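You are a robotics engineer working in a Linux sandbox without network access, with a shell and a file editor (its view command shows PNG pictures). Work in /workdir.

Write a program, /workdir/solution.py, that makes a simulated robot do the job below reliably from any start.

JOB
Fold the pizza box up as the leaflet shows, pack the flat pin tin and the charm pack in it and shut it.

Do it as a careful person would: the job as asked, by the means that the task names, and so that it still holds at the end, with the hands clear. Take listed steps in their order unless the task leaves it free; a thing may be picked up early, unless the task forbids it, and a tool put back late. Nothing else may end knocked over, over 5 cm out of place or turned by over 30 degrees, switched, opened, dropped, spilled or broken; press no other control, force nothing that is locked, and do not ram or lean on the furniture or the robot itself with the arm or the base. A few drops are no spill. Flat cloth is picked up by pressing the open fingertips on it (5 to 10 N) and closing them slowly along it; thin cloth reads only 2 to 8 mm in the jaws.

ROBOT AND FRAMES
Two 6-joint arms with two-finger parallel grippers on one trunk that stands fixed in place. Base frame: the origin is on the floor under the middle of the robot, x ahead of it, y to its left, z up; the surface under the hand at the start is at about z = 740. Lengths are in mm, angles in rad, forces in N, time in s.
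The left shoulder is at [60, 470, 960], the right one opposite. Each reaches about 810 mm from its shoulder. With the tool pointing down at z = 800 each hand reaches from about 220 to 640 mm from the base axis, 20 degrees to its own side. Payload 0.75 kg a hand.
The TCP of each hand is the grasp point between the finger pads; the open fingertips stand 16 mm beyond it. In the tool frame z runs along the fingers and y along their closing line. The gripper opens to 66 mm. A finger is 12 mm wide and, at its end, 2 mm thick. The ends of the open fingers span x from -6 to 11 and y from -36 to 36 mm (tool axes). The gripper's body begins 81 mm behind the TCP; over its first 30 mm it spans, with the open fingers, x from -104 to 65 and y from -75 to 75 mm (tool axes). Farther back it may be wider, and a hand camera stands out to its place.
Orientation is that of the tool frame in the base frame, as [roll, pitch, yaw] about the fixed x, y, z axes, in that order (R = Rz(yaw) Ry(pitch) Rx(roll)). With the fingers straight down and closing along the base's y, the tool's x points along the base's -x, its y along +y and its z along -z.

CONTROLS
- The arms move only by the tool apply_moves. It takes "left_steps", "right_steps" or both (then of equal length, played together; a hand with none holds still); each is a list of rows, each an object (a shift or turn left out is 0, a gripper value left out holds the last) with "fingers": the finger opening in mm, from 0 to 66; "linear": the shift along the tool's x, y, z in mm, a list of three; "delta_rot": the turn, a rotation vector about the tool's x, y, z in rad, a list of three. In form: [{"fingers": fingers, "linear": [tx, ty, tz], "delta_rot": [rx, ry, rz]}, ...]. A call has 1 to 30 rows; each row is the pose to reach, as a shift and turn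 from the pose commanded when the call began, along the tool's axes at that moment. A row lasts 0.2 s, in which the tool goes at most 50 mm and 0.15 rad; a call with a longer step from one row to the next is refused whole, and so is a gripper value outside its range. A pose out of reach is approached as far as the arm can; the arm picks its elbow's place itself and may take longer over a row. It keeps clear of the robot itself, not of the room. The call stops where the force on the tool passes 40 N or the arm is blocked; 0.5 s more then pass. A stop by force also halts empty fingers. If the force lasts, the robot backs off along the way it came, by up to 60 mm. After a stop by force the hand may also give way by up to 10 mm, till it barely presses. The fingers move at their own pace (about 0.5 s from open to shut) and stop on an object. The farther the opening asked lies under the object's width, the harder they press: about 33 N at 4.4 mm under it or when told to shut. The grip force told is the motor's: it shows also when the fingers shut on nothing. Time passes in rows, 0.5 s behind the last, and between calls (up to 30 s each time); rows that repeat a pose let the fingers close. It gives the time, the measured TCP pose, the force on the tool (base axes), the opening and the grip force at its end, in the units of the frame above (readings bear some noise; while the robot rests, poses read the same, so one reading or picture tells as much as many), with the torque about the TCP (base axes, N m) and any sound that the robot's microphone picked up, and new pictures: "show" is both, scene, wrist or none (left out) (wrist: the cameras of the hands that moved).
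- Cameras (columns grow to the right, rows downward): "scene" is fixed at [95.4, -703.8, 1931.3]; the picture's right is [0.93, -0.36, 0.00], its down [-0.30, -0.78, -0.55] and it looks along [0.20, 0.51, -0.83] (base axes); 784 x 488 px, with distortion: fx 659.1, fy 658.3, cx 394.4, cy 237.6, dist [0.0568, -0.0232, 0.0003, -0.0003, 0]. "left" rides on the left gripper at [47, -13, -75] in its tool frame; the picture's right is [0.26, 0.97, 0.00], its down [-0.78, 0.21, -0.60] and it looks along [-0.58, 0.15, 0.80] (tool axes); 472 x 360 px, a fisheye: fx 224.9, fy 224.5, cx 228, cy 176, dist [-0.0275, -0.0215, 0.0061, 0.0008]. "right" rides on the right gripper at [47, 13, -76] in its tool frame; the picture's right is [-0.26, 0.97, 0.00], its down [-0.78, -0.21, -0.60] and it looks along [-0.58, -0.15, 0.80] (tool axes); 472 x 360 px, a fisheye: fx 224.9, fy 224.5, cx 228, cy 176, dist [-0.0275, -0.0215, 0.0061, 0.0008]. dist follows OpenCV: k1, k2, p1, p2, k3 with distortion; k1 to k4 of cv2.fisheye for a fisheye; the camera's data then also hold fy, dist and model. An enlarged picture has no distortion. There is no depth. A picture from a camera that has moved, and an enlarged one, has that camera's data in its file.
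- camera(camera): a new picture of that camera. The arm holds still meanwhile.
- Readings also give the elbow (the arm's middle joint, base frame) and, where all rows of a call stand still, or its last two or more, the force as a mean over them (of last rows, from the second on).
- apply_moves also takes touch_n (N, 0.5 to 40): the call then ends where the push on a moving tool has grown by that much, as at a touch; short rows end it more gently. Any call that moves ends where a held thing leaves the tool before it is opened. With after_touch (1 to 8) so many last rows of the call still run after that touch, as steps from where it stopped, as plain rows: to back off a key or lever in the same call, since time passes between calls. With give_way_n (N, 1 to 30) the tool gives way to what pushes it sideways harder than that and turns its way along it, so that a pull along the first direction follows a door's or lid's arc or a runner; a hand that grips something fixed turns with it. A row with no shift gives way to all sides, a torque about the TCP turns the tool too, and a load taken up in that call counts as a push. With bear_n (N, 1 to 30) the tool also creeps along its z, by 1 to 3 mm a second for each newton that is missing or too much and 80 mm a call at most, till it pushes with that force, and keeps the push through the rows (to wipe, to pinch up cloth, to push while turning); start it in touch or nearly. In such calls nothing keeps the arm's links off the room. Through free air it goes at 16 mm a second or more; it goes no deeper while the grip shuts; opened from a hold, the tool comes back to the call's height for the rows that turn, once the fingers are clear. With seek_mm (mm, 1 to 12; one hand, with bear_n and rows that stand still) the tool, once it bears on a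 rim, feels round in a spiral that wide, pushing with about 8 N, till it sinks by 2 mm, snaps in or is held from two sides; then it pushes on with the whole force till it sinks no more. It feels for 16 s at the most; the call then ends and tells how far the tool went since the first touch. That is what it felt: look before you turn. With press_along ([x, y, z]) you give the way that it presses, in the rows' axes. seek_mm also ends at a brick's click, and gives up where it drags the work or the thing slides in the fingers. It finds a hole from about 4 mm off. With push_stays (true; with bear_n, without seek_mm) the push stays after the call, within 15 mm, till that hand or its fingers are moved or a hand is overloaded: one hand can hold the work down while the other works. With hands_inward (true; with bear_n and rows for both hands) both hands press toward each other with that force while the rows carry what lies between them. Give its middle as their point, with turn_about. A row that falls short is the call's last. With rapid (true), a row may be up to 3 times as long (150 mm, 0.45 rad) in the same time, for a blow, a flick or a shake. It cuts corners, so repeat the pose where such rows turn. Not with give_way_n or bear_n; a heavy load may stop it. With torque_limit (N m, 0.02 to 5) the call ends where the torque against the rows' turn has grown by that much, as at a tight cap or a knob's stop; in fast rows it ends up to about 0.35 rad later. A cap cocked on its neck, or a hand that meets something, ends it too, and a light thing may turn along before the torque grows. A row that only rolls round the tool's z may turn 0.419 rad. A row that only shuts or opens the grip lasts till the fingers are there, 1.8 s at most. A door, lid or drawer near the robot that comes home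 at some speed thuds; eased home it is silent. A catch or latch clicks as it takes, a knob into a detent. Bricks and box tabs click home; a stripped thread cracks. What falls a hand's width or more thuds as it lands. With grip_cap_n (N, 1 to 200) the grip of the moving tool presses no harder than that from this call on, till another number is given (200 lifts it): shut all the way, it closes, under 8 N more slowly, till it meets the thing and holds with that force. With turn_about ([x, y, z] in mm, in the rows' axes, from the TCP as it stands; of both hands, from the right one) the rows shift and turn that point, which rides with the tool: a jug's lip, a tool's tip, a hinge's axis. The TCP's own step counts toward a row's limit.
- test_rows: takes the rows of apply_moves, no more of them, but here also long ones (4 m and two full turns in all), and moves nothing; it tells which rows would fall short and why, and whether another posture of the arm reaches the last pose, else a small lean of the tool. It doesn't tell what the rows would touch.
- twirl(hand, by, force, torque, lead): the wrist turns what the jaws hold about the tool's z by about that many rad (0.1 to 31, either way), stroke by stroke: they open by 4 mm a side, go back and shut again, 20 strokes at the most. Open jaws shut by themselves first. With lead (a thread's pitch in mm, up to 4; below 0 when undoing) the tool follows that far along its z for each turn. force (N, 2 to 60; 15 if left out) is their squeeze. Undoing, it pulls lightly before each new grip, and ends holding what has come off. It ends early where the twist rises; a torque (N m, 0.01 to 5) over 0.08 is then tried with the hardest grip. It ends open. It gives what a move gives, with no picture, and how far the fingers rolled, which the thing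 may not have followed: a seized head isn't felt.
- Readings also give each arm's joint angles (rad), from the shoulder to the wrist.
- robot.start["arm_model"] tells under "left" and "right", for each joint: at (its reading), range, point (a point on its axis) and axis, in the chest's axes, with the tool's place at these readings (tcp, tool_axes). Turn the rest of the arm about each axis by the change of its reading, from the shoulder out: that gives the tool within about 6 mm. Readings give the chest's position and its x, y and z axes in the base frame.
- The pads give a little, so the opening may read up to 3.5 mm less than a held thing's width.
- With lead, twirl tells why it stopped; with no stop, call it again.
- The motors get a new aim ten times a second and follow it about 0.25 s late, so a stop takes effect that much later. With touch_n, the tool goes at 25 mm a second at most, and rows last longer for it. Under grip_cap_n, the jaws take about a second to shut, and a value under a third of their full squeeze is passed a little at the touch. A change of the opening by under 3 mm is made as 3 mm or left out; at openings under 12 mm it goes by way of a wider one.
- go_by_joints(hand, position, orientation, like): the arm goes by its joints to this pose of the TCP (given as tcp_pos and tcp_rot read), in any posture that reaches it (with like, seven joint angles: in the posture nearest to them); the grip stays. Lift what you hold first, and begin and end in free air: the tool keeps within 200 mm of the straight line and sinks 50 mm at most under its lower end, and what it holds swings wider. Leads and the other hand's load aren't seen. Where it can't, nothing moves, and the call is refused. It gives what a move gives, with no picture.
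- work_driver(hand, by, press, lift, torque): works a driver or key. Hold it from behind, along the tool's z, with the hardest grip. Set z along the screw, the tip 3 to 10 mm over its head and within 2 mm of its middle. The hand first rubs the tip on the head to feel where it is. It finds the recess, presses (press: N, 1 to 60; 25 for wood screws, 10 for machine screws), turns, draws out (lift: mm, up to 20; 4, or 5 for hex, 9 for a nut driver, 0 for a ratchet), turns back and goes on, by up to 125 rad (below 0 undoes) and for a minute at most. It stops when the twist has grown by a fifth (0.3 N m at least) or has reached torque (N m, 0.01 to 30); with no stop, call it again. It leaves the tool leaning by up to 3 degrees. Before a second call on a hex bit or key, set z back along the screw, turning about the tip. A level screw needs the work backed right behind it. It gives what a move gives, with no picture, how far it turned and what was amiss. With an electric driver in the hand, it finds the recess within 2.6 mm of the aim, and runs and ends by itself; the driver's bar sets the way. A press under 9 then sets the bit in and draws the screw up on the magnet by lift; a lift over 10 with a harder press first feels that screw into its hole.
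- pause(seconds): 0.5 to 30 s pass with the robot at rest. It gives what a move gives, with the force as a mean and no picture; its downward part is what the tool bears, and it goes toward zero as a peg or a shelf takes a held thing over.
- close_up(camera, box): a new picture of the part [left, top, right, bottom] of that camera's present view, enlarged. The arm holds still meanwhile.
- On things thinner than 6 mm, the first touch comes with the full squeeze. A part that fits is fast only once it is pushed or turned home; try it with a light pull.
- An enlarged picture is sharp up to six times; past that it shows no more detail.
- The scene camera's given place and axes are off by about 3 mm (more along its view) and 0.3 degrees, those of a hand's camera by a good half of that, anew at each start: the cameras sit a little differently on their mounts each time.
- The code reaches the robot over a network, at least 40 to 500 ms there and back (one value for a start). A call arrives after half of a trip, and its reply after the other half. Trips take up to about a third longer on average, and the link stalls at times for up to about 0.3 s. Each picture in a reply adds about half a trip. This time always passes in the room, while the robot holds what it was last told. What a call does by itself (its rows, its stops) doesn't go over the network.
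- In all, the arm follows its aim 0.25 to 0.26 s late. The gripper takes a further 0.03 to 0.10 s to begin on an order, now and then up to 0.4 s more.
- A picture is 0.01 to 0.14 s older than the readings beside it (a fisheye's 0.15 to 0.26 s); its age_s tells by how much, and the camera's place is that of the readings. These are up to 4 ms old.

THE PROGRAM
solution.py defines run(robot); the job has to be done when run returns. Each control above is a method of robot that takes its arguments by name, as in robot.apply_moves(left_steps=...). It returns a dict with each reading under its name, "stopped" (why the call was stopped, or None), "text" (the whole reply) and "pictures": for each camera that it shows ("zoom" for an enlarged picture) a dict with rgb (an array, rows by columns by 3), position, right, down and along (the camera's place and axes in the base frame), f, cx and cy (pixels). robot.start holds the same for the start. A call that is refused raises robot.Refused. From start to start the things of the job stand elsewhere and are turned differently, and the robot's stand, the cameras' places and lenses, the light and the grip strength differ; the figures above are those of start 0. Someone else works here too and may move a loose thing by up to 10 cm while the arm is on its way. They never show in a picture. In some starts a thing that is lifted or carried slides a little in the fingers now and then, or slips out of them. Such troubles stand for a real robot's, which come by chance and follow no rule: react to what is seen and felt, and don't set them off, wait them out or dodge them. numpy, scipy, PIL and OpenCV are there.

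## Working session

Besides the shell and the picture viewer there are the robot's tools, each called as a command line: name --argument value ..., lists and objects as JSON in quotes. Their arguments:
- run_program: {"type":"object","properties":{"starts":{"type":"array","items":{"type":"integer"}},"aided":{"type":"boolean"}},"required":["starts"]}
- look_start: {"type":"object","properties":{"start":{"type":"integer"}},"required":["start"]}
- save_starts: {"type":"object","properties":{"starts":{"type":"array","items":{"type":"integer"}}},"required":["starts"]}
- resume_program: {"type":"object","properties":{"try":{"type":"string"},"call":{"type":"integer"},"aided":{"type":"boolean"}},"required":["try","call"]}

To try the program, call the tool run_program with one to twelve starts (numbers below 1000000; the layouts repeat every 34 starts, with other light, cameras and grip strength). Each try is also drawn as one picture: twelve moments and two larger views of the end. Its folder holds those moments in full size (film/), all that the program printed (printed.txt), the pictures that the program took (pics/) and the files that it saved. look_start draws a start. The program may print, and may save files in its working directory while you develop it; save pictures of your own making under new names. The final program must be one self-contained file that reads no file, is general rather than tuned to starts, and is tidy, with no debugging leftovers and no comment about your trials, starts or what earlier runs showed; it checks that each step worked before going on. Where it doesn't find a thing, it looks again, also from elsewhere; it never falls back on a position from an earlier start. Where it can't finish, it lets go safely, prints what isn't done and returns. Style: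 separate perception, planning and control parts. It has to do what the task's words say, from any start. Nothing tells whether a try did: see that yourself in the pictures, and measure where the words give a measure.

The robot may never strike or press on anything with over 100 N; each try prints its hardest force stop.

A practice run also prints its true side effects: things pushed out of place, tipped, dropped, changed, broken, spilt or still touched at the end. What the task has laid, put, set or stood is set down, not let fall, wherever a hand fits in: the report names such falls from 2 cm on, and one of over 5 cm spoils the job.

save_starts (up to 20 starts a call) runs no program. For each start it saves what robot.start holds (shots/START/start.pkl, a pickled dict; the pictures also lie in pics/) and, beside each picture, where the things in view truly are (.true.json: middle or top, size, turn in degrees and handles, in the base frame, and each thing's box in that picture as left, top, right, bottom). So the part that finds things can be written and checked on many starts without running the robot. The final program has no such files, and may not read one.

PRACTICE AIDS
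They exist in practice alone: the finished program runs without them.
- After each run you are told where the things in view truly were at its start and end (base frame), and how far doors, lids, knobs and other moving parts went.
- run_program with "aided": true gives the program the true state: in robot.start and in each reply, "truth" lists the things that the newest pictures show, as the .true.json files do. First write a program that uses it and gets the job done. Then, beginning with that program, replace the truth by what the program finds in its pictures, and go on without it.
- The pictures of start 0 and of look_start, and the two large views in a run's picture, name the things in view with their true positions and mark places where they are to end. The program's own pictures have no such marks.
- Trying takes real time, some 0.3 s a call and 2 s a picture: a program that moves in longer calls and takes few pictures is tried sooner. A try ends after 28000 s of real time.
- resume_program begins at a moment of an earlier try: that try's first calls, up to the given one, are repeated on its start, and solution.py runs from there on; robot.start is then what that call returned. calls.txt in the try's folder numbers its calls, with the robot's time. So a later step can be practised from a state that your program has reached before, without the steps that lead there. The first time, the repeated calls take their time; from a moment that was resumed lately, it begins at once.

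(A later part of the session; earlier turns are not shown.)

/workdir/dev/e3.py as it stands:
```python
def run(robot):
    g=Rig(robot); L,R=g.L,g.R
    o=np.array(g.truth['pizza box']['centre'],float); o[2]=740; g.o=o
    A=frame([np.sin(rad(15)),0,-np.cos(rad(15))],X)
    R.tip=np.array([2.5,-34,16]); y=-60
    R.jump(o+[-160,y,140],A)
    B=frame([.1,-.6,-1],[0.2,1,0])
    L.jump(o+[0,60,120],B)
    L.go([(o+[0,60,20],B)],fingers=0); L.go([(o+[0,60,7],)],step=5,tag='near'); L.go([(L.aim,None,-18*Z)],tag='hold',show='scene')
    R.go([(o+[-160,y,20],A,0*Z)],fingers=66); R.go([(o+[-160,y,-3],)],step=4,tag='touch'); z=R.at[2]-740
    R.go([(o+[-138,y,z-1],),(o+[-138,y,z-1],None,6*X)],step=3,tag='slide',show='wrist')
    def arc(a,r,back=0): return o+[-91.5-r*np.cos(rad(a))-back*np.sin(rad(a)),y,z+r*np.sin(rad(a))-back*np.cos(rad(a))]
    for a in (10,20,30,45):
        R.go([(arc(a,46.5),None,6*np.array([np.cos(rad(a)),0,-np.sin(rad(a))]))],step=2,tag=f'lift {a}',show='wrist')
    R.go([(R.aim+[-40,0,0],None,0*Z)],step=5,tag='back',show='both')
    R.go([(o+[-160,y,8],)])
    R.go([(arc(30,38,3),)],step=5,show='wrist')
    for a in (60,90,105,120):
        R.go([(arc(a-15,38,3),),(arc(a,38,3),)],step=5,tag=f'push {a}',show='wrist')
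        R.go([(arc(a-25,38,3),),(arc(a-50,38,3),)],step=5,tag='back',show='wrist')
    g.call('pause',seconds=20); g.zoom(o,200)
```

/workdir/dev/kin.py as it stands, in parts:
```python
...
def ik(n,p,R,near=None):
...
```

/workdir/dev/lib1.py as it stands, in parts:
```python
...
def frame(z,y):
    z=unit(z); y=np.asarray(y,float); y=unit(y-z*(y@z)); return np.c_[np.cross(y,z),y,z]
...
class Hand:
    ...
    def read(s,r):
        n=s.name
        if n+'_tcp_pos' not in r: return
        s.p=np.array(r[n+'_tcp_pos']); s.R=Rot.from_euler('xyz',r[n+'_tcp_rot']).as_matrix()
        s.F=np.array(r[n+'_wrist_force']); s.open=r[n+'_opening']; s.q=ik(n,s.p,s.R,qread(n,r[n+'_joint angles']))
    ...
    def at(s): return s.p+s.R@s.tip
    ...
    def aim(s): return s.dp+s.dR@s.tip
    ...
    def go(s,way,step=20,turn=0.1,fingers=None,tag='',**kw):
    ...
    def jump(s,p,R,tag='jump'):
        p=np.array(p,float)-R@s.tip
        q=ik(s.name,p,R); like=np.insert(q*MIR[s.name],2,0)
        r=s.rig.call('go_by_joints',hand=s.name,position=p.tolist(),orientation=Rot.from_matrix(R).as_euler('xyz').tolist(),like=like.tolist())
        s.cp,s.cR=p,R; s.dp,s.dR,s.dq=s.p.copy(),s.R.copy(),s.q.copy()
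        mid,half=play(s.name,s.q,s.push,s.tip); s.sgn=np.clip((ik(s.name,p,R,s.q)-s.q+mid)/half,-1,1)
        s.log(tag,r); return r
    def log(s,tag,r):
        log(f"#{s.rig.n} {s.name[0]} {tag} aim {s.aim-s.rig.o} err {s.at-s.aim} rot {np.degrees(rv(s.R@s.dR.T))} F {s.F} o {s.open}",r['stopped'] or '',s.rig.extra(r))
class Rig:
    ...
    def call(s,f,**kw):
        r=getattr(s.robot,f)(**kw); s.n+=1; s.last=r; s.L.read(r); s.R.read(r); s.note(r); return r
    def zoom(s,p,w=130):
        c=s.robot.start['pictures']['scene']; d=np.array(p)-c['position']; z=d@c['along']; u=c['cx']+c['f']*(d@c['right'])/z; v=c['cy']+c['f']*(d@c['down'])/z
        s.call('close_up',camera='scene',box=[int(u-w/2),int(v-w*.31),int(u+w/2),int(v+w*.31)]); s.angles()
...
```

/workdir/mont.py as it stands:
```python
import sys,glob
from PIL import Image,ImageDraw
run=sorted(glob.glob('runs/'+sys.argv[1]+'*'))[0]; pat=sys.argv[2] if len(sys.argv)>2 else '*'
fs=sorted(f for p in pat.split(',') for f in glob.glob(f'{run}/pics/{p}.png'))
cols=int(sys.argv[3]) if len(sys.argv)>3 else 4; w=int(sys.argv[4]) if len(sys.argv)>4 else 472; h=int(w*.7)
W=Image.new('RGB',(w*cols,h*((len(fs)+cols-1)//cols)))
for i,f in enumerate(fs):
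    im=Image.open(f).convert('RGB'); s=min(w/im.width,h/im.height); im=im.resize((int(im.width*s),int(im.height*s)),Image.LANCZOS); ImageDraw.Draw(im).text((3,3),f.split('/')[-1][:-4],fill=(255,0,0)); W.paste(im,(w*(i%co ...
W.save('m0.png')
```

View /workdir/m0.png

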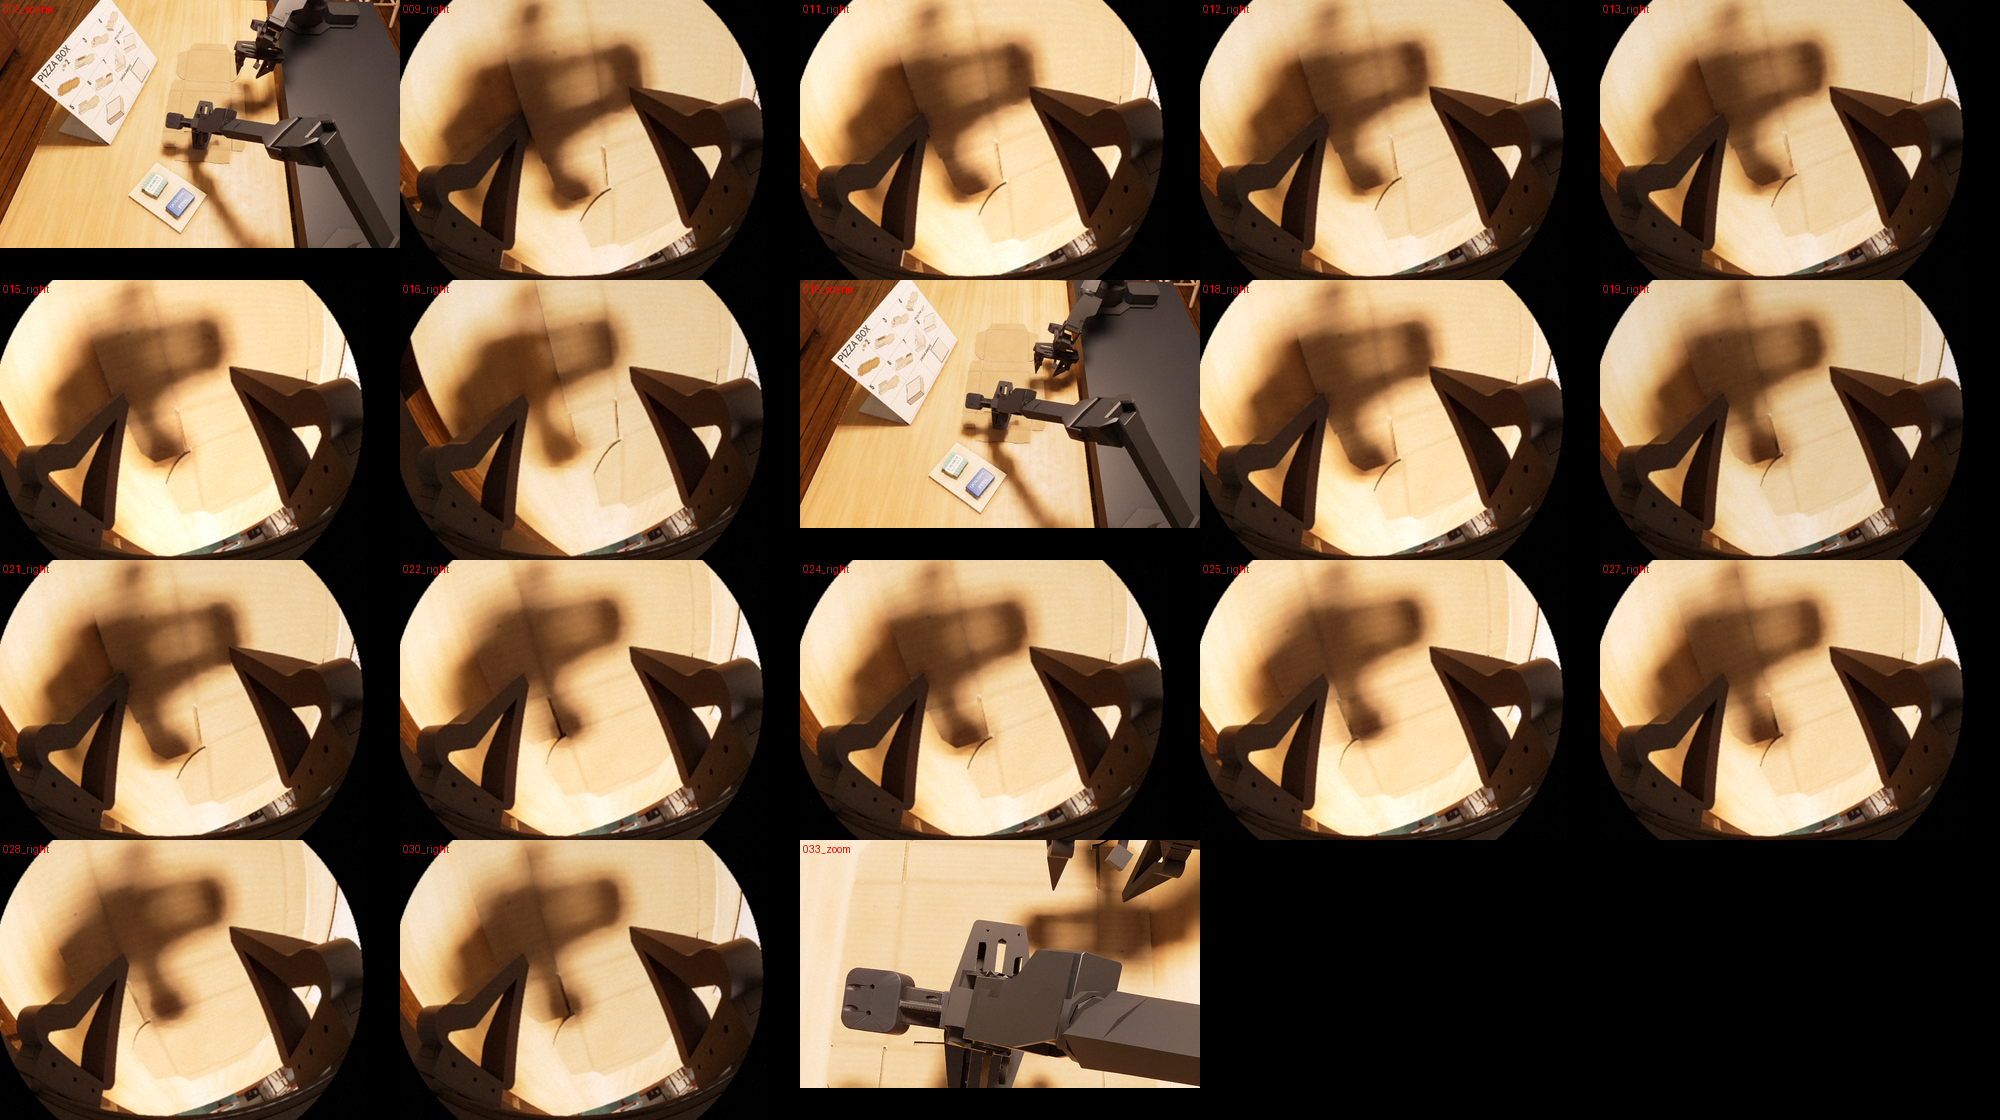

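```bash
cd /workdir; python3 - <<'E'
s=open('dev/lib1.py').read()
s=s.replace("    def log(s,tag,r):","""    def bear(s,d,f,base=np.zeros(3),tag='bear',n=6):
        for i in range(n):
            s.go([(s.aim,None,base+f*d)],tag=tag)
            e=(s.at-s.aim)@d
            s.dp=s.dp+e*d; s.dq=ik(s.name,s.dp,s.dR,s.dq)
            if abs(e)<1.2: break
    def log(s,tag,r):""")
open('dev/lib1.py','w').write(s)
s=open('dev/e3.py').read()
s=s.replace("L.go([(L.aim,None,-18*Z)],tag='hold',show='scene')","L.bear(-Z,20)")
s=s.replace("R.go([(o+[-138,y,z-1],),(o+[-138,y,z-1],None,6*X)],step=3,tag='slide',show='wrist')","R.go([(o+[-142,y,z-1],)],step=3); R.bear(X,8,-2*Z); R.go([(R.aim,)],show='wrist'); x0=R.aim[0]-o[0]+49.5; z=R.at[2]-740")
s=s.replace("-91.5-r","x0-r").replace("arc(a,46.5),None,6*np.array([np.cos(rad(a)),0,-np.sin(rad(a))])","arc(a,49.5),None,8*np.array([np.cos(rad(a)),0,-np.sin(rad(a))])+2*Z").replace("(10,20,30,45)","(4,10,20,30,45)")
s=s.replace("B=frame([.1,-.6,-1],[0.2,1,0])","B=frame([.1,-.7,-1],[0.2,1,0])").replace("[0,60,","[0,10,")
open('dev/e3.py','w').write(s)
E
cat dev/kin.py dev/lib1.py dev/e3.py > solution.py
```

```text
(no output)
```

run_program --starts '[22]' --aided true

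```text
start 22: the program ran to its end; ended at 81 s after 31 calls; force stops 0; side effects: swap box is still touched; picture: runs/012_start22/film.png
truly, at the start (base frame, mm): pizza box middle [440.0, -40.0, 741.0], turned -180.0 degrees; flat pin tin middle [493.0, 300.0, 756.0], turned -125.0 degrees; pizza box inside top [440.0, -42.0, 743.0], turned -180.0 degrees; charm pack middle [574.0, 252.0, 756.0], turned -116.0 degrees; pizza box inner wall middle [440.0, 136.0, 741.0], turned to 0.0 degrees (shut 90.0, open 0.0); notions board middle [533.0, 276.0, 744.0], turned -121.0 degrees; pizza box wall top middle [440.0, 109.0, 741.0], turned to -0.0 degrees (shut 90.0, open 0.0); pizza box right side middle [324.0, -40.0, 741.0], turned to 0.0 degrees (shut 90.0, open 0.0); pizza box right back ear middle [324.0, -161.0, 741.0], turned to 0.0 degrees (shut 90.0, open 0.0); pizza box front wall middle [440.0, 81.0, 741.0], turned to -0.0 degrees (shut 90.0, open 0.0); pizza box back wall middle [440.0, -162.0, 741.0], turned to -0.0 degrees (shut 90.0, open 0.0); pizza box right front ear middle [324.0, 82.0, 741.0], turned to -0.0 degrees (shut 90.0, open 0.0); pizza box left front ear middle [556.0, 82.0, 741.0], turned to -0.0 degrees (shut 90.0, open 0.0); pizza box right lid wing middle [334.0, -281.0, 741.0], turned to 0.0 degrees (shut 90.0, open 0.0); pizza box lid middle [440.0, -278.0, 741.0], turned to 0.0 degrees (shut 90.0, open 0.0); pizza box left side middle [556.0, -40.0, 741.0], turned to 0.0 degrees (shut 90.0, open 0.0)
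truly, at the end (base frame, mm): pizza box middle [443.0, -41.0, 741.0], turned -179.0 degrees; flat pin tin middle [493.0, 300.0, 756.0], turned -125.0 degrees; pizza box inside top [443.0, -43.0, 743.0], turned -179.0 degrees; charm pack middle [574.0, 252.0, 756.0], turned -116.0 degrees; pizza box right side middle [327.0, -43.0, 741.0], turned to 0.0 degrees (shut 90.0, open 0.0); pizza box right back ear middle [328.0, -163.0, 742.0], turned to 0.0 degrees (shut 90.0, open 0.0); pizza box front wall middle [442.0, 80.0, 742.0], turned to 0.0 degrees (shut 90.0, open 0.0); pizza box left side middle [559.0, -40.0, 742.0], turned to 0.0 degrees (shut 90.0, open 0.0); pizza box back wall middle [444.0, -163.0, 741.0], turned to 0.0 degrees (shut 90.0, open 0.0); pizza box wall top middle [441.0, 108.0, 742.0], turned to -0.0 degrees (shut 90.0, open 0.0); pizza box left front ear middle [558.0, 82.0, 742.0], turned to 0.0 degrees (shut 90.0, open 0.0); pizza box inner wall middle [441.0, 135.0, 742.0], turned to -0.0 degrees (shut 90.0, open 0.0); pizza box right front ear middle [326.0, 80.0, 742.0], turned to 0.0 degrees (shut 90.0, open 0.0); pizza box left back ear middle [560.0, -161.0, 742.0], turned to 0.0 degrees (shut 90.0, open 0.0); pizza box right lid wing middle [339.0, -283.0, 742.0], turned to 0.0 degrees (shut 90.0, open 0.0); pizza box lid middle [446.0, -279.0, 741.0], turned to -0.0 degrees (shut 90.0, open 0.0)
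truly, parts that move: pizza box inner wall turns from 90 (shut) to 0 (open) degrees: 0 at the start, 0 to 0 on the way, -0 at the end; pizza box wall top turns from 90 (shut) to 0 (open) degrees: -0 at the start, -0 to -0 on the way, -0 at the end; pizza box right side turns from 90 (shut) to 0 (open) degrees: 0 at the start, 0 to 4.1 on the way, 0 at the end; pizza box right back ear turns from 90 (shut) to 0 (open) degrees: 0 at the start, 0 to 0 on the way, 0 at the end; pizza box front wall turns from 90 (shut) to 0 (open) degrees: -0 at the start, -0 to -0 on the way, 0 at the end; pizza box back wall turns from 90 (shut) to 0 (open) degrees: -0 at the start, -0 to -0 on the way, 0 at the end; pizza box right front ear turns from 90 (shut) to 0 (open) degrees: -0 at the start, -0 to -0 on the way, 0 at the end; pizza box left front ear turns from 90 (shut) to 0 (open) degrees: -0 at the start, -0 to -0 on the way, 0 at the end
```

```bash
cd /workdir; cat runs/012*/log.txt; python3 mont.py 012 '00[1-9]*,0[1-9]*' 6 330
```

```text
#1 r jump aim [-161.   -63.7  123.4] err [0. 0. 0.] rot [0. 0. 0.] F [ 8.  13.4 -1.8] o 66.0  
#2 l jump aim [ -3.   16.3 109.8] err [0. 0. 0.] rot [0. 0. 0.] F [-11.   11.2   1.7] o 66.0  
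#3 l  aim [ 0. 10. 20.] err [-0.9 -0.2  0.3] rot [-0.2  0.1 -0.2] F [-10.4  10.7   5.5] o 0.0  
#4 l near aim [ 0. 10.  7.] err [-0.2 -1.2  0.6] rot [-0.2  0.2 -0.1] F [-10.3  11.3   5.3] o 0.0  
#5 l bear aim [ 0. 10.  7.] err [-1.   2.  -8.6] rot [ 0.6 -0.  -0.3] F [ 1.5  0.9 11.9] o 0.0  
#6 l bear aim [ 0.  10.  -1.6] err [-0.3  1.4 -0.4] rot [ 0.2  0.  -0.4] F [-8.7 13.4 22.1] o 0.0  
#7 r  aim [-160.  -60.   20.] err [-0.7  0.3  0.6] rot [-0.1  0.2  0.1] F [1.7 3.7 5.3] o 66.0  
#8 r touch aim [-160.  -60.   -3.] err [-0.4  0.4  2.6] rot [-0.1 -0.2  0.2] F [-0.5  1.1 14.5] o 66.0  
#9 r  aim [-142.   -60.    -1.4] err [-4.   2.8  1. ] rot [-0.1  0.2  0.1] F [ -9.8 -10.6   6.2] o 66.0  
#10 r bear aim [-142.   -60.    -1.4] err [3.4 0.1 1.3] rot [-0.2 -0.1  0. ] F [-9.1 -8.9  5.1] o 66.0  
#11 r bear aim [-138.6  -60.    -1.4] err [ 1.2 -0.2  1.3] rot [-0.2  0.   0.2] F [-10.4  -8.3   7.1] o 66.0  
#12 r bear aim [-137.3  -60.    -1.4] err [ 0.2 -0.2  1.2] rot [-0.2  0.   0.2] F [-13.2  -7.6   8.2] o 66.0  
#13 r  aim [-137.1  -60.    -1.4] err [ 0.  -0.2  1.2] rot [-0.2  0.   0.2] F [-12.4  -8.4   8.1] o 66.0  
   box [440.0, -41.0, 741.0] -180.0 0 {}
#14 r lift 4 aim [-137.   -60.     3.3] err [ 1.8 -0.9 -0.3] rot [-0.4  0.   0.1] F [-4.8 -0.5 -8.8] o 66.0  
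   box [442.0, -41.0, 741.0] -180.0 0 {'right side': 4.1}
#15 r lift 10 aim [-136.4  -60.     8.4] err [10.2  0.7  6.4] rot [ 0.7 -1.1 -0.2] F [-2.2 -1.6 -6.5] o 66.0  
   box [443.0, -41.0, 741.0] -179.0 0 {'right side': 0.7}
#16 r lift 20 aim [-134.1  -60.    16.8] err [9.5 0.3 4. ] rot [ 0.7 -1.1 -0.1] F [-0.5  1.4 -7.7] o 66.0  
   box [443.0, -41.0, 741.0] -179.0 0 {'right side': 0.7}
#17 r lift 30 aim [-130.5  -60.    24.6] err [ 7.9 -1.5  1.7] rot [ 0.1 -0.7  0. ] F [-2.3 -2.1 -7.4] o 66.0  
   box [443.0, -41.0, 741.0] -179.0 0 {'right side': 0.7}
#18 r lift 45 aim [-122.6  -60.    34.8] err [ 5.3 -2.2 -1. ] rot [-0.2 -0.5  0.2] F [-2.2 -1.7 -6.5] o 66.0  
   box [443.0, -41.0, 741.0] -179.0 0 {'right side': 0.7}
#19 r back aim [-162.6  -60.    34.8] err [1.4 0.9 0.7] rot [ 0.3 -0.2  0.1] F [ 6.6 11.4 -5.1] o 66.0  
   box [443.0, -41.0, 741.0] -179.0 0 {'right side': 0.7}
#20 r  aim [-160.  -60.    8.] err [-0.5 -1.1 -1.1] rot [-0.3  0.2  0.1] F [-2.5 -1.8  4.3] o 66.0  
#21 r  aim [-122.   -60.    16.2] err [-0.6  0.4  0.4] rot [0.1 0.2 0.2] F [ -7.5 -10.9   3. ] o 66.0  
   box [443.0, -41.0, 741.0] -179.0 0 {'right side': 0.7}
#22 r push 60 aim [-109.2  -60.    31.3] err [0.2 0.7 1.6] rot [0.3 0.  0.2] F [-2.1 -1.6 -7.9] o 66.0  
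   box [443.0, -41.0, 741.0] -179.0 0 {'right side': 0.7}
#23 r back aim [-125.6  -60.     3.5] err [ 0.8  0.1 -0.6] rot [ 0.1 -0.3  0. ] F [3.6 3.4 4.3] o 65.8  
   box [443.0, -41.0, 741.0] -179.0 0 {}
#24 r push 90 aim [-90.6 -60.   37.8] err [0.  0.7 0.1] rot [-0.   0.1  0.3] F [ -9.  -10.7   1.8] o 66.0  
   box [443.0, -41.0, 741.0] -179.0 0 {}
#25 r back aim [-118.7  -60.    22. ] err [0.7 0.2 0.2] rot [-0.1  0.1  0. ] F [2.5 3.  3.9] o 66.0  
   box [443.0, -41.0, 741.0] -179.0 0 {}
#26 r push 105 aim [-80.7 -60.   37.3] err [-0.   0.1 -0.2] rot [-0.3  0.2  0.1] F [ -9.9 -12.1   1.8] o 66.0  
   box [443.0, -41.0, 741.0] -179.0 0 {}
#27 r back aim [-111.9  -60.    29.3] err [1.1 0.9 1.1] rot [ 0.3 -0.1 -0.2] F [ 8.7 12.5 -4.8] o 66.0  
   box [443.0, -41.0, 741.0] -179.0 0 {}
#28 r push 120 aim [-71.2 -60.   34.3] err [-0.5  0.8 -0.2] rot [-0.  0.  0.] F [ -9.8 -12.3   2.1] o 66.0  
   box [443.0, -41.0, 741.0] -179.0 0 {}
#29 r back aim [-103.4  -60.    34.5] err [0.8 1.4 1. ] rot [ 0.1 -0.3 -0.1] F [ 9.7 11.8 -4.7] o 66.0  
   box [443.0, -41.0, 741.0] -179.0 0 {}
   box [443.0, -41.0, 741.0] -179.0 0 {}
```

```bash
cd /workdir; cat > dev/e4.py <<'E'
def run(robot):
    g=Rig(robot); L,R=g.L,g.R
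    o=np.array(g.truth['pizza box']['centre'],float); o[2]=740; g.o=o
    T=lambda t:frame([np.sin(rad(t)),0,-np.cos(rad(t))],X)
    y=-30; zs=[]
    R.tip=np.array([2.5,0,16]); R.jump(o+[-40,y,100],T(0))
    for t in (8,-8):
        R.tip=np.array([2.5,-34*np.sign(t),16])
        R.go([(o+[-40-34*np.sign(t),y,15],T(t),0*Z)],fingers=66); R.go([(R.aim-13*Z,)],step=4); R.bear(-Z,5); zs.append(R.at[2]-740)
        R.go([(R.aim+15*Z,None,0*Z)])
    err=np.degrees((zs[0]-zs[1])/68); log('tilt err',zs,err)
    R.tip=np.array([2.5,33,16])
    R.go([(o+[-79,y,15],T(2.5-err))]); R.go([(o+[-79,y,zs[1]],)],step=4); R.bear(-Z,20)
    R.go([(R.aim,)]*8,fingers=0,grip_cap_n=8,show='both',tag='close')
    p=R.aim; R.tip=np.array([2.5,R.open/2,16]); 
    for t in (-3,-8,-15,-22,-30):
        R.go([(R.aim,T(t-err))],turn=.02,tag=f'turn {t}',show='wrist')
    R.go([(R.aim,)]*3,fingers=66,show='both',tag='open')
    R.go([(R.aim+[0,0,50],None,0*Z)],show='both')
E
cat dev/kin.py dev/lib1.py dev/e4.py > solution.py
```

```text
(no output)
```

run_program --starts '[22]' --aided true

```text
start 22: the program ran to its end; ended at 48 s after 20 calls; force stops 0; side effects: none; picture: runs/013_start22/film.png
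truly, at the start (base frame, mm): pizza box middle [440.0, -40.0, 741.0], turned -180.0 degrees; flat pin tin middle [493.0, 300.0, 756.0], turned -125.0 degrees; pizza box inside top [440.0, -42.0, 743.0], turned -180.0 degrees; charm pack middle [574.0, 252.0, 756.0], turned -116.0 degrees; pizza box inner wall middle [440.0, 136.0, 741.0], turned to 0.0 degrees (shut 90.0, open 0.0); notions board middle [533.0, 276.0, 744.0], turned -121.0 degrees; pizza box wall top middle [440.0, 109.0, 741.0], turned to -0.0 degrees (shut 90.0, open 0.0); pizza box right side middle [324.0, -40.0, 741.0], turned to 0.0 degrees (shut 90.0, open 0.0); pizza box right back ear middle [324.0, -161.0, 741.0], turned to 0.0 degrees (shut 90.0, open 0.0); pizza box front wall middle [440.0, 81.0, 741.0], turned to -0.0 degrees (shut 90.0, open 0.0); pizza box back wall middle [440.0, -162.0, 741.0], turned to -0.0 degrees (shut 90.0, open 0.0); pizza box right front ear middle [324.0, 82.0, 741.0], turned to -0.0 degrees (shut 90.0, open 0.0); pizza box left front ear middle [556.0, 82.0, 741.0], turned to -0.0 degrees (shut 90.0, open 0.0); pizza box right lid wing middle [334.0, -281.0, 741.0], turned to 0.0 degrees (shut 90.0, open 0.0); pizza box lid middle [440.0, -278.0, 741.0], turned to 0.0 degrees (shut 90.0, open 0.0); pizza box left side middle [556.0, -40.0, 741.0], turned to 0.0 degrees (shut 90.0, open 0.0)
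truly, at the end (base frame, mm): pizza box middle [441.0, -38.0, 742.0], turned -179.0 degrees; flat pin tin middle [493.0, 300.0, 756.0], turned -125.0 degrees; pizza box inside top [441.0, -40.0, 743.0], turned -179.0 degrees; charm pack middle [574.0, 252.0, 756.0], turned -116.0 degrees; pizza box right side middle [325.0, -41.0, 742.0], turned to 0.5 degrees (shut 90.0, open 0.0); pizza box right back ear middle [328.0, -162.0, 742.0], turned to 0.0 degrees (shut 90.0, open 0.0); pizza box back wall middle [444.0, -160.0, 741.0], turned to -0.0 degrees (shut 90.0, open 0.0); pizza box right front ear middle [322.0, 81.0, 742.0], turned to 0.0 degrees (shut 90.0, open 0.0); pizza box front wall middle [439.0, 83.0, 742.0], turned to 0.2 degrees (shut 90.0, open 0.0); pizza box wall top middle [438.0, 111.0, 742.0], turned to -0.0 degrees (shut 90.0, open 0.0); pizza box right lid wing middle [341.0, -281.0, 742.0], turned to 0.0 degrees (shut 90.0, open 0.0); pizza box left side middle [557.0, -36.0, 742.0], turned to 0.0 degrees (shut 90.0, open 0.0); pizza box inner wall middle [437.0, 138.0, 742.0], turned to -0.0 degrees (shut 90.0, open 0.0); pizza box lid middle [447.0, -276.0, 741.0], turned to 0.0 degrees (shut 90.0, open 0.0); pizza box left back ear middle [560.0, -156.0, 742.0], turned to 0.0 degrees (shut 90.0, open 0.0); notions board middle [533.0, 276.0, 744.0], turned -121.0 degrees
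truly, parts that move: pizza box inner wall turns from 90 (shut) to 0 (open) degrees: 0 at the start, 0 to 0 on the way, -0 at the end; pizza box wall top turns from 90 (shut) to 0 (open) degrees: -0 at the start, -0 to -0 on the way, -0 at the end; pizza box right side turns from 90 (shut) to 0 (open) degrees: 0 at the start, 0 to 4.6 on the way, 0.5 at the end; pizza box right back ear turns from 90 (shut) to 0 (open) degrees: 0 at the start, 0 to 0 on the way, 0 at the end; pizza box front wall turns from 90 (shut) to 0 (open) degrees: -0 at the start, -0 to 0.2 on the way, 0.2 at the end; pizza box back wall turns from 90 (shut) to 0 (open) degrees: -0 at the start, -0 to 0.1 on the way, -0 at the end; pizza box right front ear turns from 90 (shut) to 0 (open) degrees: -0 at the start, -0 to -0 on the way, 0 at the end; pizza box left front ear turns from 90 (shut) to 0 (open) degrees: -0 at the start, -0 to -0 on the way, 0 at the end
```

```bash
cd /workdir; cat runs/013*/log.txt; python3 mont.py 013 '00[1-9]*right,0[1-9]*right' 4 400
```

```text
#1 r jump aim [-43.1 -31.6  94.9] err [0. 0. 0.] rot [0. 0. 0.] F [-5.3 -5.7  1.8] o 66.0  
#2 r  aim [-74. -30.  15.] err [-0.9  0.3 -0. ] rot [ 0.2  0.3 -0.1] F [3.7 3.1 3.3] o 66.0  
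#3 r  aim [-74. -30.   2.] err [-0.9  0.3  0.9] rot [ 0.3  0.2 -0.1] F [2.5 2.  5. ] o 66.0  
#4 r bear aim [-74. -30.   2.] err [-0.8  0.3  0.8] rot [ 0.2  0.  -0.1] F [0.5 1.1 8.5] o 66.0  
#5 r  aim [-74.  -30.   17.8] err [-2.2 -1.7 -0.7] rot [-0.5  0.1  0.2] F [-0.7 -2.8 -6.7] o 66.0  
#6 r  aim [ -6. -30.  15.] err [ 0.1  0.4 -0.3] rot [-0.1 -0.1  0.3] F [-13.4 -14.3   2.3] o 66.0  
#7 r  aim [ -6. -30.   2.] err [2.2 3.1 3.1] rot [ 0.6 -0.5  0. ] F [2.7 4.2 4.7] o 66.0  
#8 r bear aim [ -6. -30.   2.] err [2.  2.4 0.9] rot [ 0.5 -0.5  0. ] F [-7.2 -5.3  4.6] o 66.0  
#9 r  aim [ -6.  -30.   17.9] err [-0.2  0.9  1.6] rot [ 0.1  0.1 -0.2] F [-2.8 -1.9 -6.7] o 66.0  
tilt err [np.float64(2.8324772406053853), np.float64(2.932022959035976)] -0.08387572845103666
#10 r  aim [-79. -30.  15.] err [0.5 0.  2.1] rot [0.4 0.2 0.1] F [ 8.7 13.2 -5.7] o 66.0  
#11 r  aim [-79.  -30.    2.9] err [-2.  -2.4  0.2] rot [-0.4  0.2  0. ] F [-3.7 -7.1  8.6] o 66.0  
#12 r bear aim [-79.  -30.    2.9] err [-1.9 -2.1  0.1] rot [-0.3  0.3  0.3] F [ 3.6  1.9 22.8] o 65.8  
#13 r close aim [-79. -30.   3.] err [-5.7 -2.  -0.9] rot [-0.5  0.8  0.4] F [-2.8 -3.3 27.8] o 58.0  
   box [437.0, -42.0, 741.0] -180.0 0 {}
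#14 r turn -3 aim [-83.  -30.    2.8] err [-3.2 -1.1 -0.7] rot [-0.1  0.6 -0.1] F [-10.7 -13.9  18.8] o 51.8  
   box [437.0, -42.0, 741.0] -180.0 0 {'right side': 4.6}
#15 r turn -8 aim [-83.  -30.    2.8] err [ 3.7 -1.2 -1.5] rot [ 0.1 -0.1  0. ] F [-0.4 -5.2 13. ] o 29.1  
   box [433.0, -42.0, 741.0] -180.0 0 {'right side': 0.5}
#16 r turn -15 aim [-83.  -30.    2.8] err [ 1.7 -3.4 -6.1] rot [-0.7  0.1 -0.1] F [-6.6 -9.2 10.2] o 0.0  
   box [418.0, -44.0, 741.0] -178.0 0 {'right side': 0.5}
#17 r turn -22 aim [-83.  -30.    2.8] err [-0.7 -4.  -8.9] rot [-0.8  0.2 -0.2] F [ -9.5 -10.6   7.8] o 0.0  
   box [417.0, -44.0, 741.0] -178.0 0 {'right side': 0.5}
#18 r turn -30 aim [-83.  -30.    2.8] err [ -2.2  -4.2 -11.7] rot [-1.   0.3  0.3] F [-12.9 -11.3   6.8] o 0.0  
   box [417.0, -45.0, 741.0] -178.0 0 {'right side': 0.5}
#19 r open aim [-83.  -30.    2.8] err [-7.5  2.6  3.4] rot [-0.   1.1  0.4] F [-12.   -9.2  24.8] o 61.8  
   box [438.0, -36.0, 741.0] -179.0 0 {'right side': 0.5}
#20 r  aim [-83.  -30.   52.8] err [ 0.7 -0.4  0.7] rot [-0.2 -0.  -0.1] F [-2.6 -1.4 -6.7] o 66.0  
   box [441.0, -38.0, 742.0] -179.0 0 {'right side': 0.5}
```

View /workdir/m0.png

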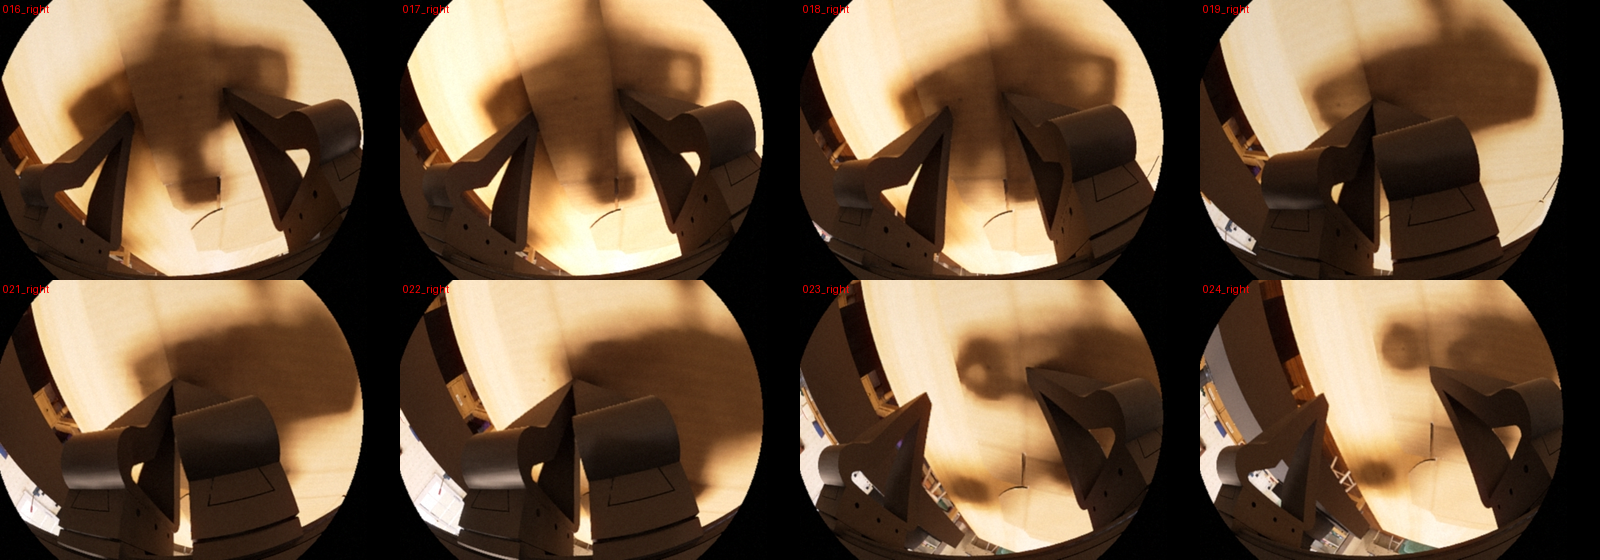

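```bash
cd /workdir; cat > dev/e5.py <<'E'
def run(robot):
    g=Rig(robot); L,R=g.L,g.R
    o=np.array(g.truth['pizza box']['centre'],float); o[2]=740; g.o=o
    A=frame([0,np.sin(rad(45)),-np.cos(rad(45))],Y)
    R.tip=np.array([2.5,-34,16]); x=-120
    R.jump(o+[x,-170,140],A)
    B=frame([.1,-.7,-1],[0.2,1,0])
    L.jump(o+[-30,40,120],B)
    L.go([(o+[-30,40,20],B)],fingers=0); L.go([(o+[-30,40,3],)],step=5,tag='near'); L.bear(-Z,20)
    R.go([(o+[x,-163,20],A,0*Z)],fingers=66); R.go([(o+[x,-163,-2],)],step=4,tag='touch'); z=R.at[2]-740
    R.go([(o+[x,-152,z-1],)],step=3); R.bear(Y,5,-1*Z); R.go([(R.aim,)],show='wrist'); y0=R.aim[1]-o[1]+57.5; z=R.at[2]-740
    def arc(a,r,back=0): return o+[x,y0-r*np.cos(rad(a))-back*np.sin(rad(a)),z+r*np.sin(rad(a))-back*np.cos(rad(a))]
    for a in (4,10,20,30):
        R.go([(arc(a,57.5),None,5*np.array([0,np.cos(rad(a)),-np.sin(rad(a))]))],step=2,tag=f'lift {a}',show='wrist')
    R.go([(R.aim+[0,-25,0],None,0*Z)],step=5,tag='back',show='both')
    R.go([(o+[x,-165,z+1],)])
    R.go([(o+[x,-130,z+1],)],step=5,show='wrist')
    for a in (45,70,90,120):
        R.go([(arc(a-20,35,3),),(arc(a,35,3),)],step=5,tag=f'push {a}',show='wrist')
        R.go([(arc(a-25,35,3),),(arc(max(a-60,10),35,3),)],step=5,tag='back',show='wrist')
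    g.call('pause',seconds=20); g.zoom(o+[-100,-100,0],200)
E
cat dev/kin.py dev/lib1.py dev/e5.py > solution.py
```

```text
(no output)
```

run_program --starts '[22]' --aided true

```text
start 22: the program ran to its end; ended at 85 s after 33 calls; force stops 0; side effects: swap box is still touched; picture: runs/014_start22/film.png
truly, at the start (base frame, mm): pizza box middle [440.0, -40.0, 741.0], turned -180.0 degrees; flat pin tin middle [493.0, 300.0, 756.0], turned -125.0 degrees; pizza box inside top [440.0, -42.0, 743.0], turned -180.0 degrees; charm pack middle [574.0, 252.0, 756.0], turned -116.0 degrees; pizza box inner wall middle [440.0, 136.0, 741.0], turned to 0.0 degrees (shut 90.0, open 0.0); notions board middle [533.0, 276.0, 744.0], turned -121.0 degrees; pizza box wall top middle [440.0, 109.0, 741.0], turned to -0.0 degrees (shut 90.0, open 0.0); pizza box right side middle [324.0, -40.0, 741.0], turned to 0.0 degrees (shut 90.0, open 0.0); pizza box right back ear middle [324.0, -161.0, 741.0], turned to 0.0 degrees (shut 90.0, open 0.0); pizza box front wall middle [440.0, 81.0, 741.0], turned to -0.0 degrees (shut 90.0, open 0.0); pizza box back wall middle [440.0, -162.0, 741.0], turned to -0.0 degrees (shut 90.0, open 0.0); pizza box right front ear middle [324.0, 82.0, 741.0], turned to -0.0 degrees (shut 90.0, open 0.0); pizza box left front ear middle [556.0, 82.0, 741.0], turned to -0.0 degrees (shut 90.0, open 0.0); pizza box right lid wing middle [334.0, -281.0, 741.0], turned to 0.0 degrees (shut 90.0, open 0.0); pizza box lid middle [440.0, -278.0, 741.0], turned to 0.0 degrees (shut 90.0, open 0.0); pizza box left side middle [556.0, -40.0, 741.0], turned to 0.0 degrees (shut 90.0, open 0.0)
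truly, at the end (base frame, mm): pizza box middle [440.0, -41.0, 741.0], turned -180.0 degrees; flat pin tin middle [493.0, 300.0, 756.0], turned -125.0 degrees; pizza box inside top [440.0, -43.0, 743.0], turned -180.0 degrees; charm pack middle [574.0, 252.0, 756.0], turned -116.0 degrees; pizza box front wall middle [440.0, 80.0, 741.0], turned to 0.0 degrees (shut 90.0, open 0.0); pizza box right back ear middle [324.0, -162.0, 741.0], turned to 0.0 degrees (shut 90.0, open 0.0); pizza box wall top middle [440.0, 108.0, 742.0], turned to -0.0 degrees (shut 90.0, open 0.0); pizza box right side middle [324.0, -41.0, 741.0], turned to 0.0 degrees (shut 90.0, open 0.0); pizza box right front ear middle [324.0, 81.0, 742.0], turned to 0.0 degrees (shut 90.0, open 0.0); pizza box inner wall middle [440.0, 136.0, 742.0], turned to -0.0 degrees (shut 90.0, open 0.0); pizza box left side middle [556.0, -41.0, 741.0], turned to 0.0 degrees (shut 90.0, open 0.0); pizza box back wall middle [440.0, -162.0, 741.0], turned to 0.0 degrees (shut 90.0, open 0.0); pizza box left front ear middle [556.0, 82.0, 742.0], turned to -0.0 degrees (shut 90.0, open 0.0); pizza box right lid wing middle [334.0, -282.0, 741.0], turned to 0.0 degrees (shut 90.0, open 0.0); pizza box lid middle [440.0, -278.0, 741.0], turned to -0.0 degrees (shut 90.0, open 0.0); pizza box left back ear middle [556.0, -162.0, 742.0], turned to 0.0 degrees (shut 90.0, open 0.0)
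truly, parts that move: pizza box inner wall turns from 90 (shut) to 0 (open) degrees: 0 at the start, 0 to 0 on the way, -0 at the end; pizza box wall top turns from 90 (shut) to 0 (open) degrees: -0 at the start, -0 to -0 on the way, -0 at the end; pizza box right side turns from 90 (shut) to 0 (open) degrees: 0 at the start, 0 to 0 on the way, 0 at the end; pizza box right back ear turns from 90 (shut) to 0 (open) degrees: 0 at the start, 0 to 0 on the way, 0 at the end; pizza box front wall turns from 90 (shut) to 0 (open) degrees: -0 at the start, -0 to -0 on the way, 0 at the end; pizza box back wall turns from 90 (shut) to 0 (open) degrees: -0 at the start, -0 to -0 on the way, 0 at the end; pizza box right front ear turns from 90 (shut) to 0 (open) degrees: -0 at the start, -0 to -0 on the way, 0 at the end; pizza box left front ear turns from 90 (shut) to 0 (open) degrees: -0 at the start, -0 to -0 on the way, -0 at the end
```

```bash
cd /workdir; cat runs/014*/log.txt; python3 mont.py 014 '00[1-9]*right,0[1-9]*right,*zoom' 6 330
```

```text
#1 r jump aim [-122.9 -170.6  130. ] err [0. 0. 0.] rot [0. 0. 0.] F [10.8  5.6 -3.4] o 66.0  
#2 l jump aim [-33.5  46.  111.5] err [0. 0. 0.] rot [0. 0. 0.] F [-9.   9.4  2.2] o 66.0  
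#3 l  aim [-30.  40.  20.] err [0.6 0.8 0.3] rot [0.  0.1 0.1] F [-8.1  8.8  4.3] o 0.0  
#4 l near aim [-30.  40.   3.] err [ 0.1  0.1 -0.1] rot [ 0.  0. -0.] F [-8.   9.3  6.3] o 0.0  
#5 l bear aim [-30.  40.   3.] err [ 0.2  0.6 -4.5] rot [ 0.4 -0.   0.1] F [-5.8  5.8 15.6] o 0.0  
#6 l bear aim [-30.   40.   -1.5] err [ 0.3  0.5 -0.1] rot [ 0.4 -0.1 -0.1] F [-10.   12.2  21.2] o 0.0  
#7 r  aim [-120. -163.   20.] err [-0.8 -0.1  0.4] rot [-0.1  0.1  0.2] F [-4.2 -3.9  4.9] o 66.0  
#8 r touch aim [-120. -163.   -2.] err [ 0.1 -0.2  5.8] rot [ 0.2  0.3 -0.5] F [-11.9 -18.7  29.1] o 65.0  
#9 r  aim [-120.  -152.     2.8] err [1.6 0.4 3.3] rot [ 0.  -0.4  0. ] F [-2.6 -4.  -3.5] o 66.0  
#10 r bear aim [-120.  -152.     2.8] err [0.8 2.4 4.2] rot [ 0.2 -0.3 -0.1] F [-3.6 -2.6 -3.3] o 66.0  
#11 r bear aim [-120.  -149.6    2.8] err [1.3 2.9 5. ] rot [ 0.4 -0.4  0.1] F [-3.5 -4.  -2.3] o 66.0  
#12 r bear aim [-120.  -146.7    2.8] err [0.8 4.3 6.3] rot [ 0.6 -0.4  0.2] F [-3.8 -4.  -1.4] o 66.0  
#13 r bear aim [-120.  -142.3    2.8] err [0.8 4.6 7.4] rot [ 0.7 -0.5  0.1] F [-5.3 -4.7  0.4] o 66.0  
#14 r bear aim [-120.  -137.7    2.8] err [2.5 5.2 9.5] rot [ 1.1 -0.9  0.3] F [-4.7 -5.2  1.9] o 66.0  
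#15 r bear aim [-120.  -132.5    2.8] err [ 3.5  6.2 11.4] rot [ 1.2 -1.1  0.3] F [-6.  -4.7  4.2] o 66.0  
#16 r  aim [-120.  -126.3    2.8] err [ 3.4  6.3 13. ] rot [ 1.3 -1.2  0.3] F [-6.1 -6.   4.6] o 66.0  
   box [440.0, -41.0, 741.0] -180.0 0 {}
#17 r lift 4 aim [-120.  -126.1   19.8] err [-2.5  3.5  0.7] rot [0.4 0.3 0.3] F [ 7.4  5.4 -9. ] o 66.0  
   box [440.0, -41.0, 741.0] -180.0 0 {}
#18 r lift 10 aim [-120.  -125.4   25.8] err [-2.6  2.7  0.3] rot [0.4 0.3 0.3] F [ 9.   4.9 -9.2] o 66.0  
   box [440.0, -41.0, 741.0] -180.0 0 {}
#19 r lift 20 aim [-120.  -122.8   35.5] err [-0.6  2.6 -0. ] rot [0.  0.1 0.3] F [ 0.2 -0.8 -7. ] o 66.0  
   box [440.0, -41.0, 741.0] -180.0 0 {}
#20 r lift 30 aim [-120.  -118.6   44.6] err [-1.3  2.  -1.8] rot [0.1 0.1 0.2] F [-2.3 -2.  -7.3] o 66.0  
   box [440.0, -41.0, 741.0] -180.0 0 {}
#21 r back aim [-120.  -143.6   44.6] err [-0.7  0.5 -0.7] rot [0.3 0.  0.1] F [ 7.9  6.5 -7.5] o 66.0  
   box [440.0, -41.0, 741.0] -180.0 0 {}
#22 r  aim [-120.  -165.    16.8] err [-0.6  0.4  0.3] rot [0.  0.  0.1] F [3.1 1.3 4.1] o 66.0  
#23 r  aim [-120.  -130.    16.8] err [ 0.2 -0.2 -0.6] rot [ 0.1  0.1 -0.2] F [-6.  -6.   5.6] o 66.0  
   box [440.0, -41.0, 741.0] -180.0 0 {}
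#24 r push 45 aim [-120.   -95.7   38.5] err [ 0.7  0.1 -0.1] rot [-0.1  0.2 -0.1] F [ 0.1 -1.2 -8. ] o 66.0  
   box [440.0, -41.0, 741.0] -180.0 0 {}
#25 r back aim [-120.  -103.8   18.9] err [-1.  -0.4 -0.5] rot [0.1 0.  0.1] F [1.5 1.9 3.5] o 66.0  
   box [440.0, -41.0, 741.0] -180.0 0 {}
#26 r push 70 aim [-120.   -83.6   47.7] err [ 0.3 -0.1 -0. ] rot [-0.1  0.1 -0. ] F [-0.7 -2.3 -7.2] o 66.0  
   box [440.0, -41.0, 741.0] -180.0 0 {}
#27 r back aim [-120.  -103.8   18.9] err [ 0.3  0.1 -0.4] rot [0.3 0.1 0.2] F [2.2 3.4 4.1] o 66.0  
   box [440.0, -41.0, 741.0] -180.0 0 {}
#28 r push 90 aim [-120.   -71.8   50.8] err [-0.5 -0.4 -0.6] rot [ 0.   0.1 -0.1] F [-6.6 -7.3  3.9] o 66.0  
   box [440.0, -41.0, 741.0] -180.0 0 {}
#29 r back aim [-120.  -100.6   30.7] err [0.  0.8 0.2] rot [0.2 0.  0.2] F [1.7 3.3 4.5] o 66.0  
   box [440.0, -41.0, 741.0] -180.0 0 {}
#30 r push 120 aim [-120.   -53.9   47.6] err [ 0.1  0.5 -0.9] rot [ 0.  -0.1 -0.1] F [-6.4 -7.9  3.8] o 66.0  
   box [440.0, -41.0, 741.0] -180.0 0 {}
#31 r back aim [-120.   -88.9   44.6] err [-0.   0.3  0.2] rot [0.1 0.1 0.2] F [ 7.6  8.  -7.7] o 66.0  
   box [440.0, -41.0, 741.0] -180.0 0 {}
   box [440.0, -41.0, 741.0] -180.0 0 {}
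```

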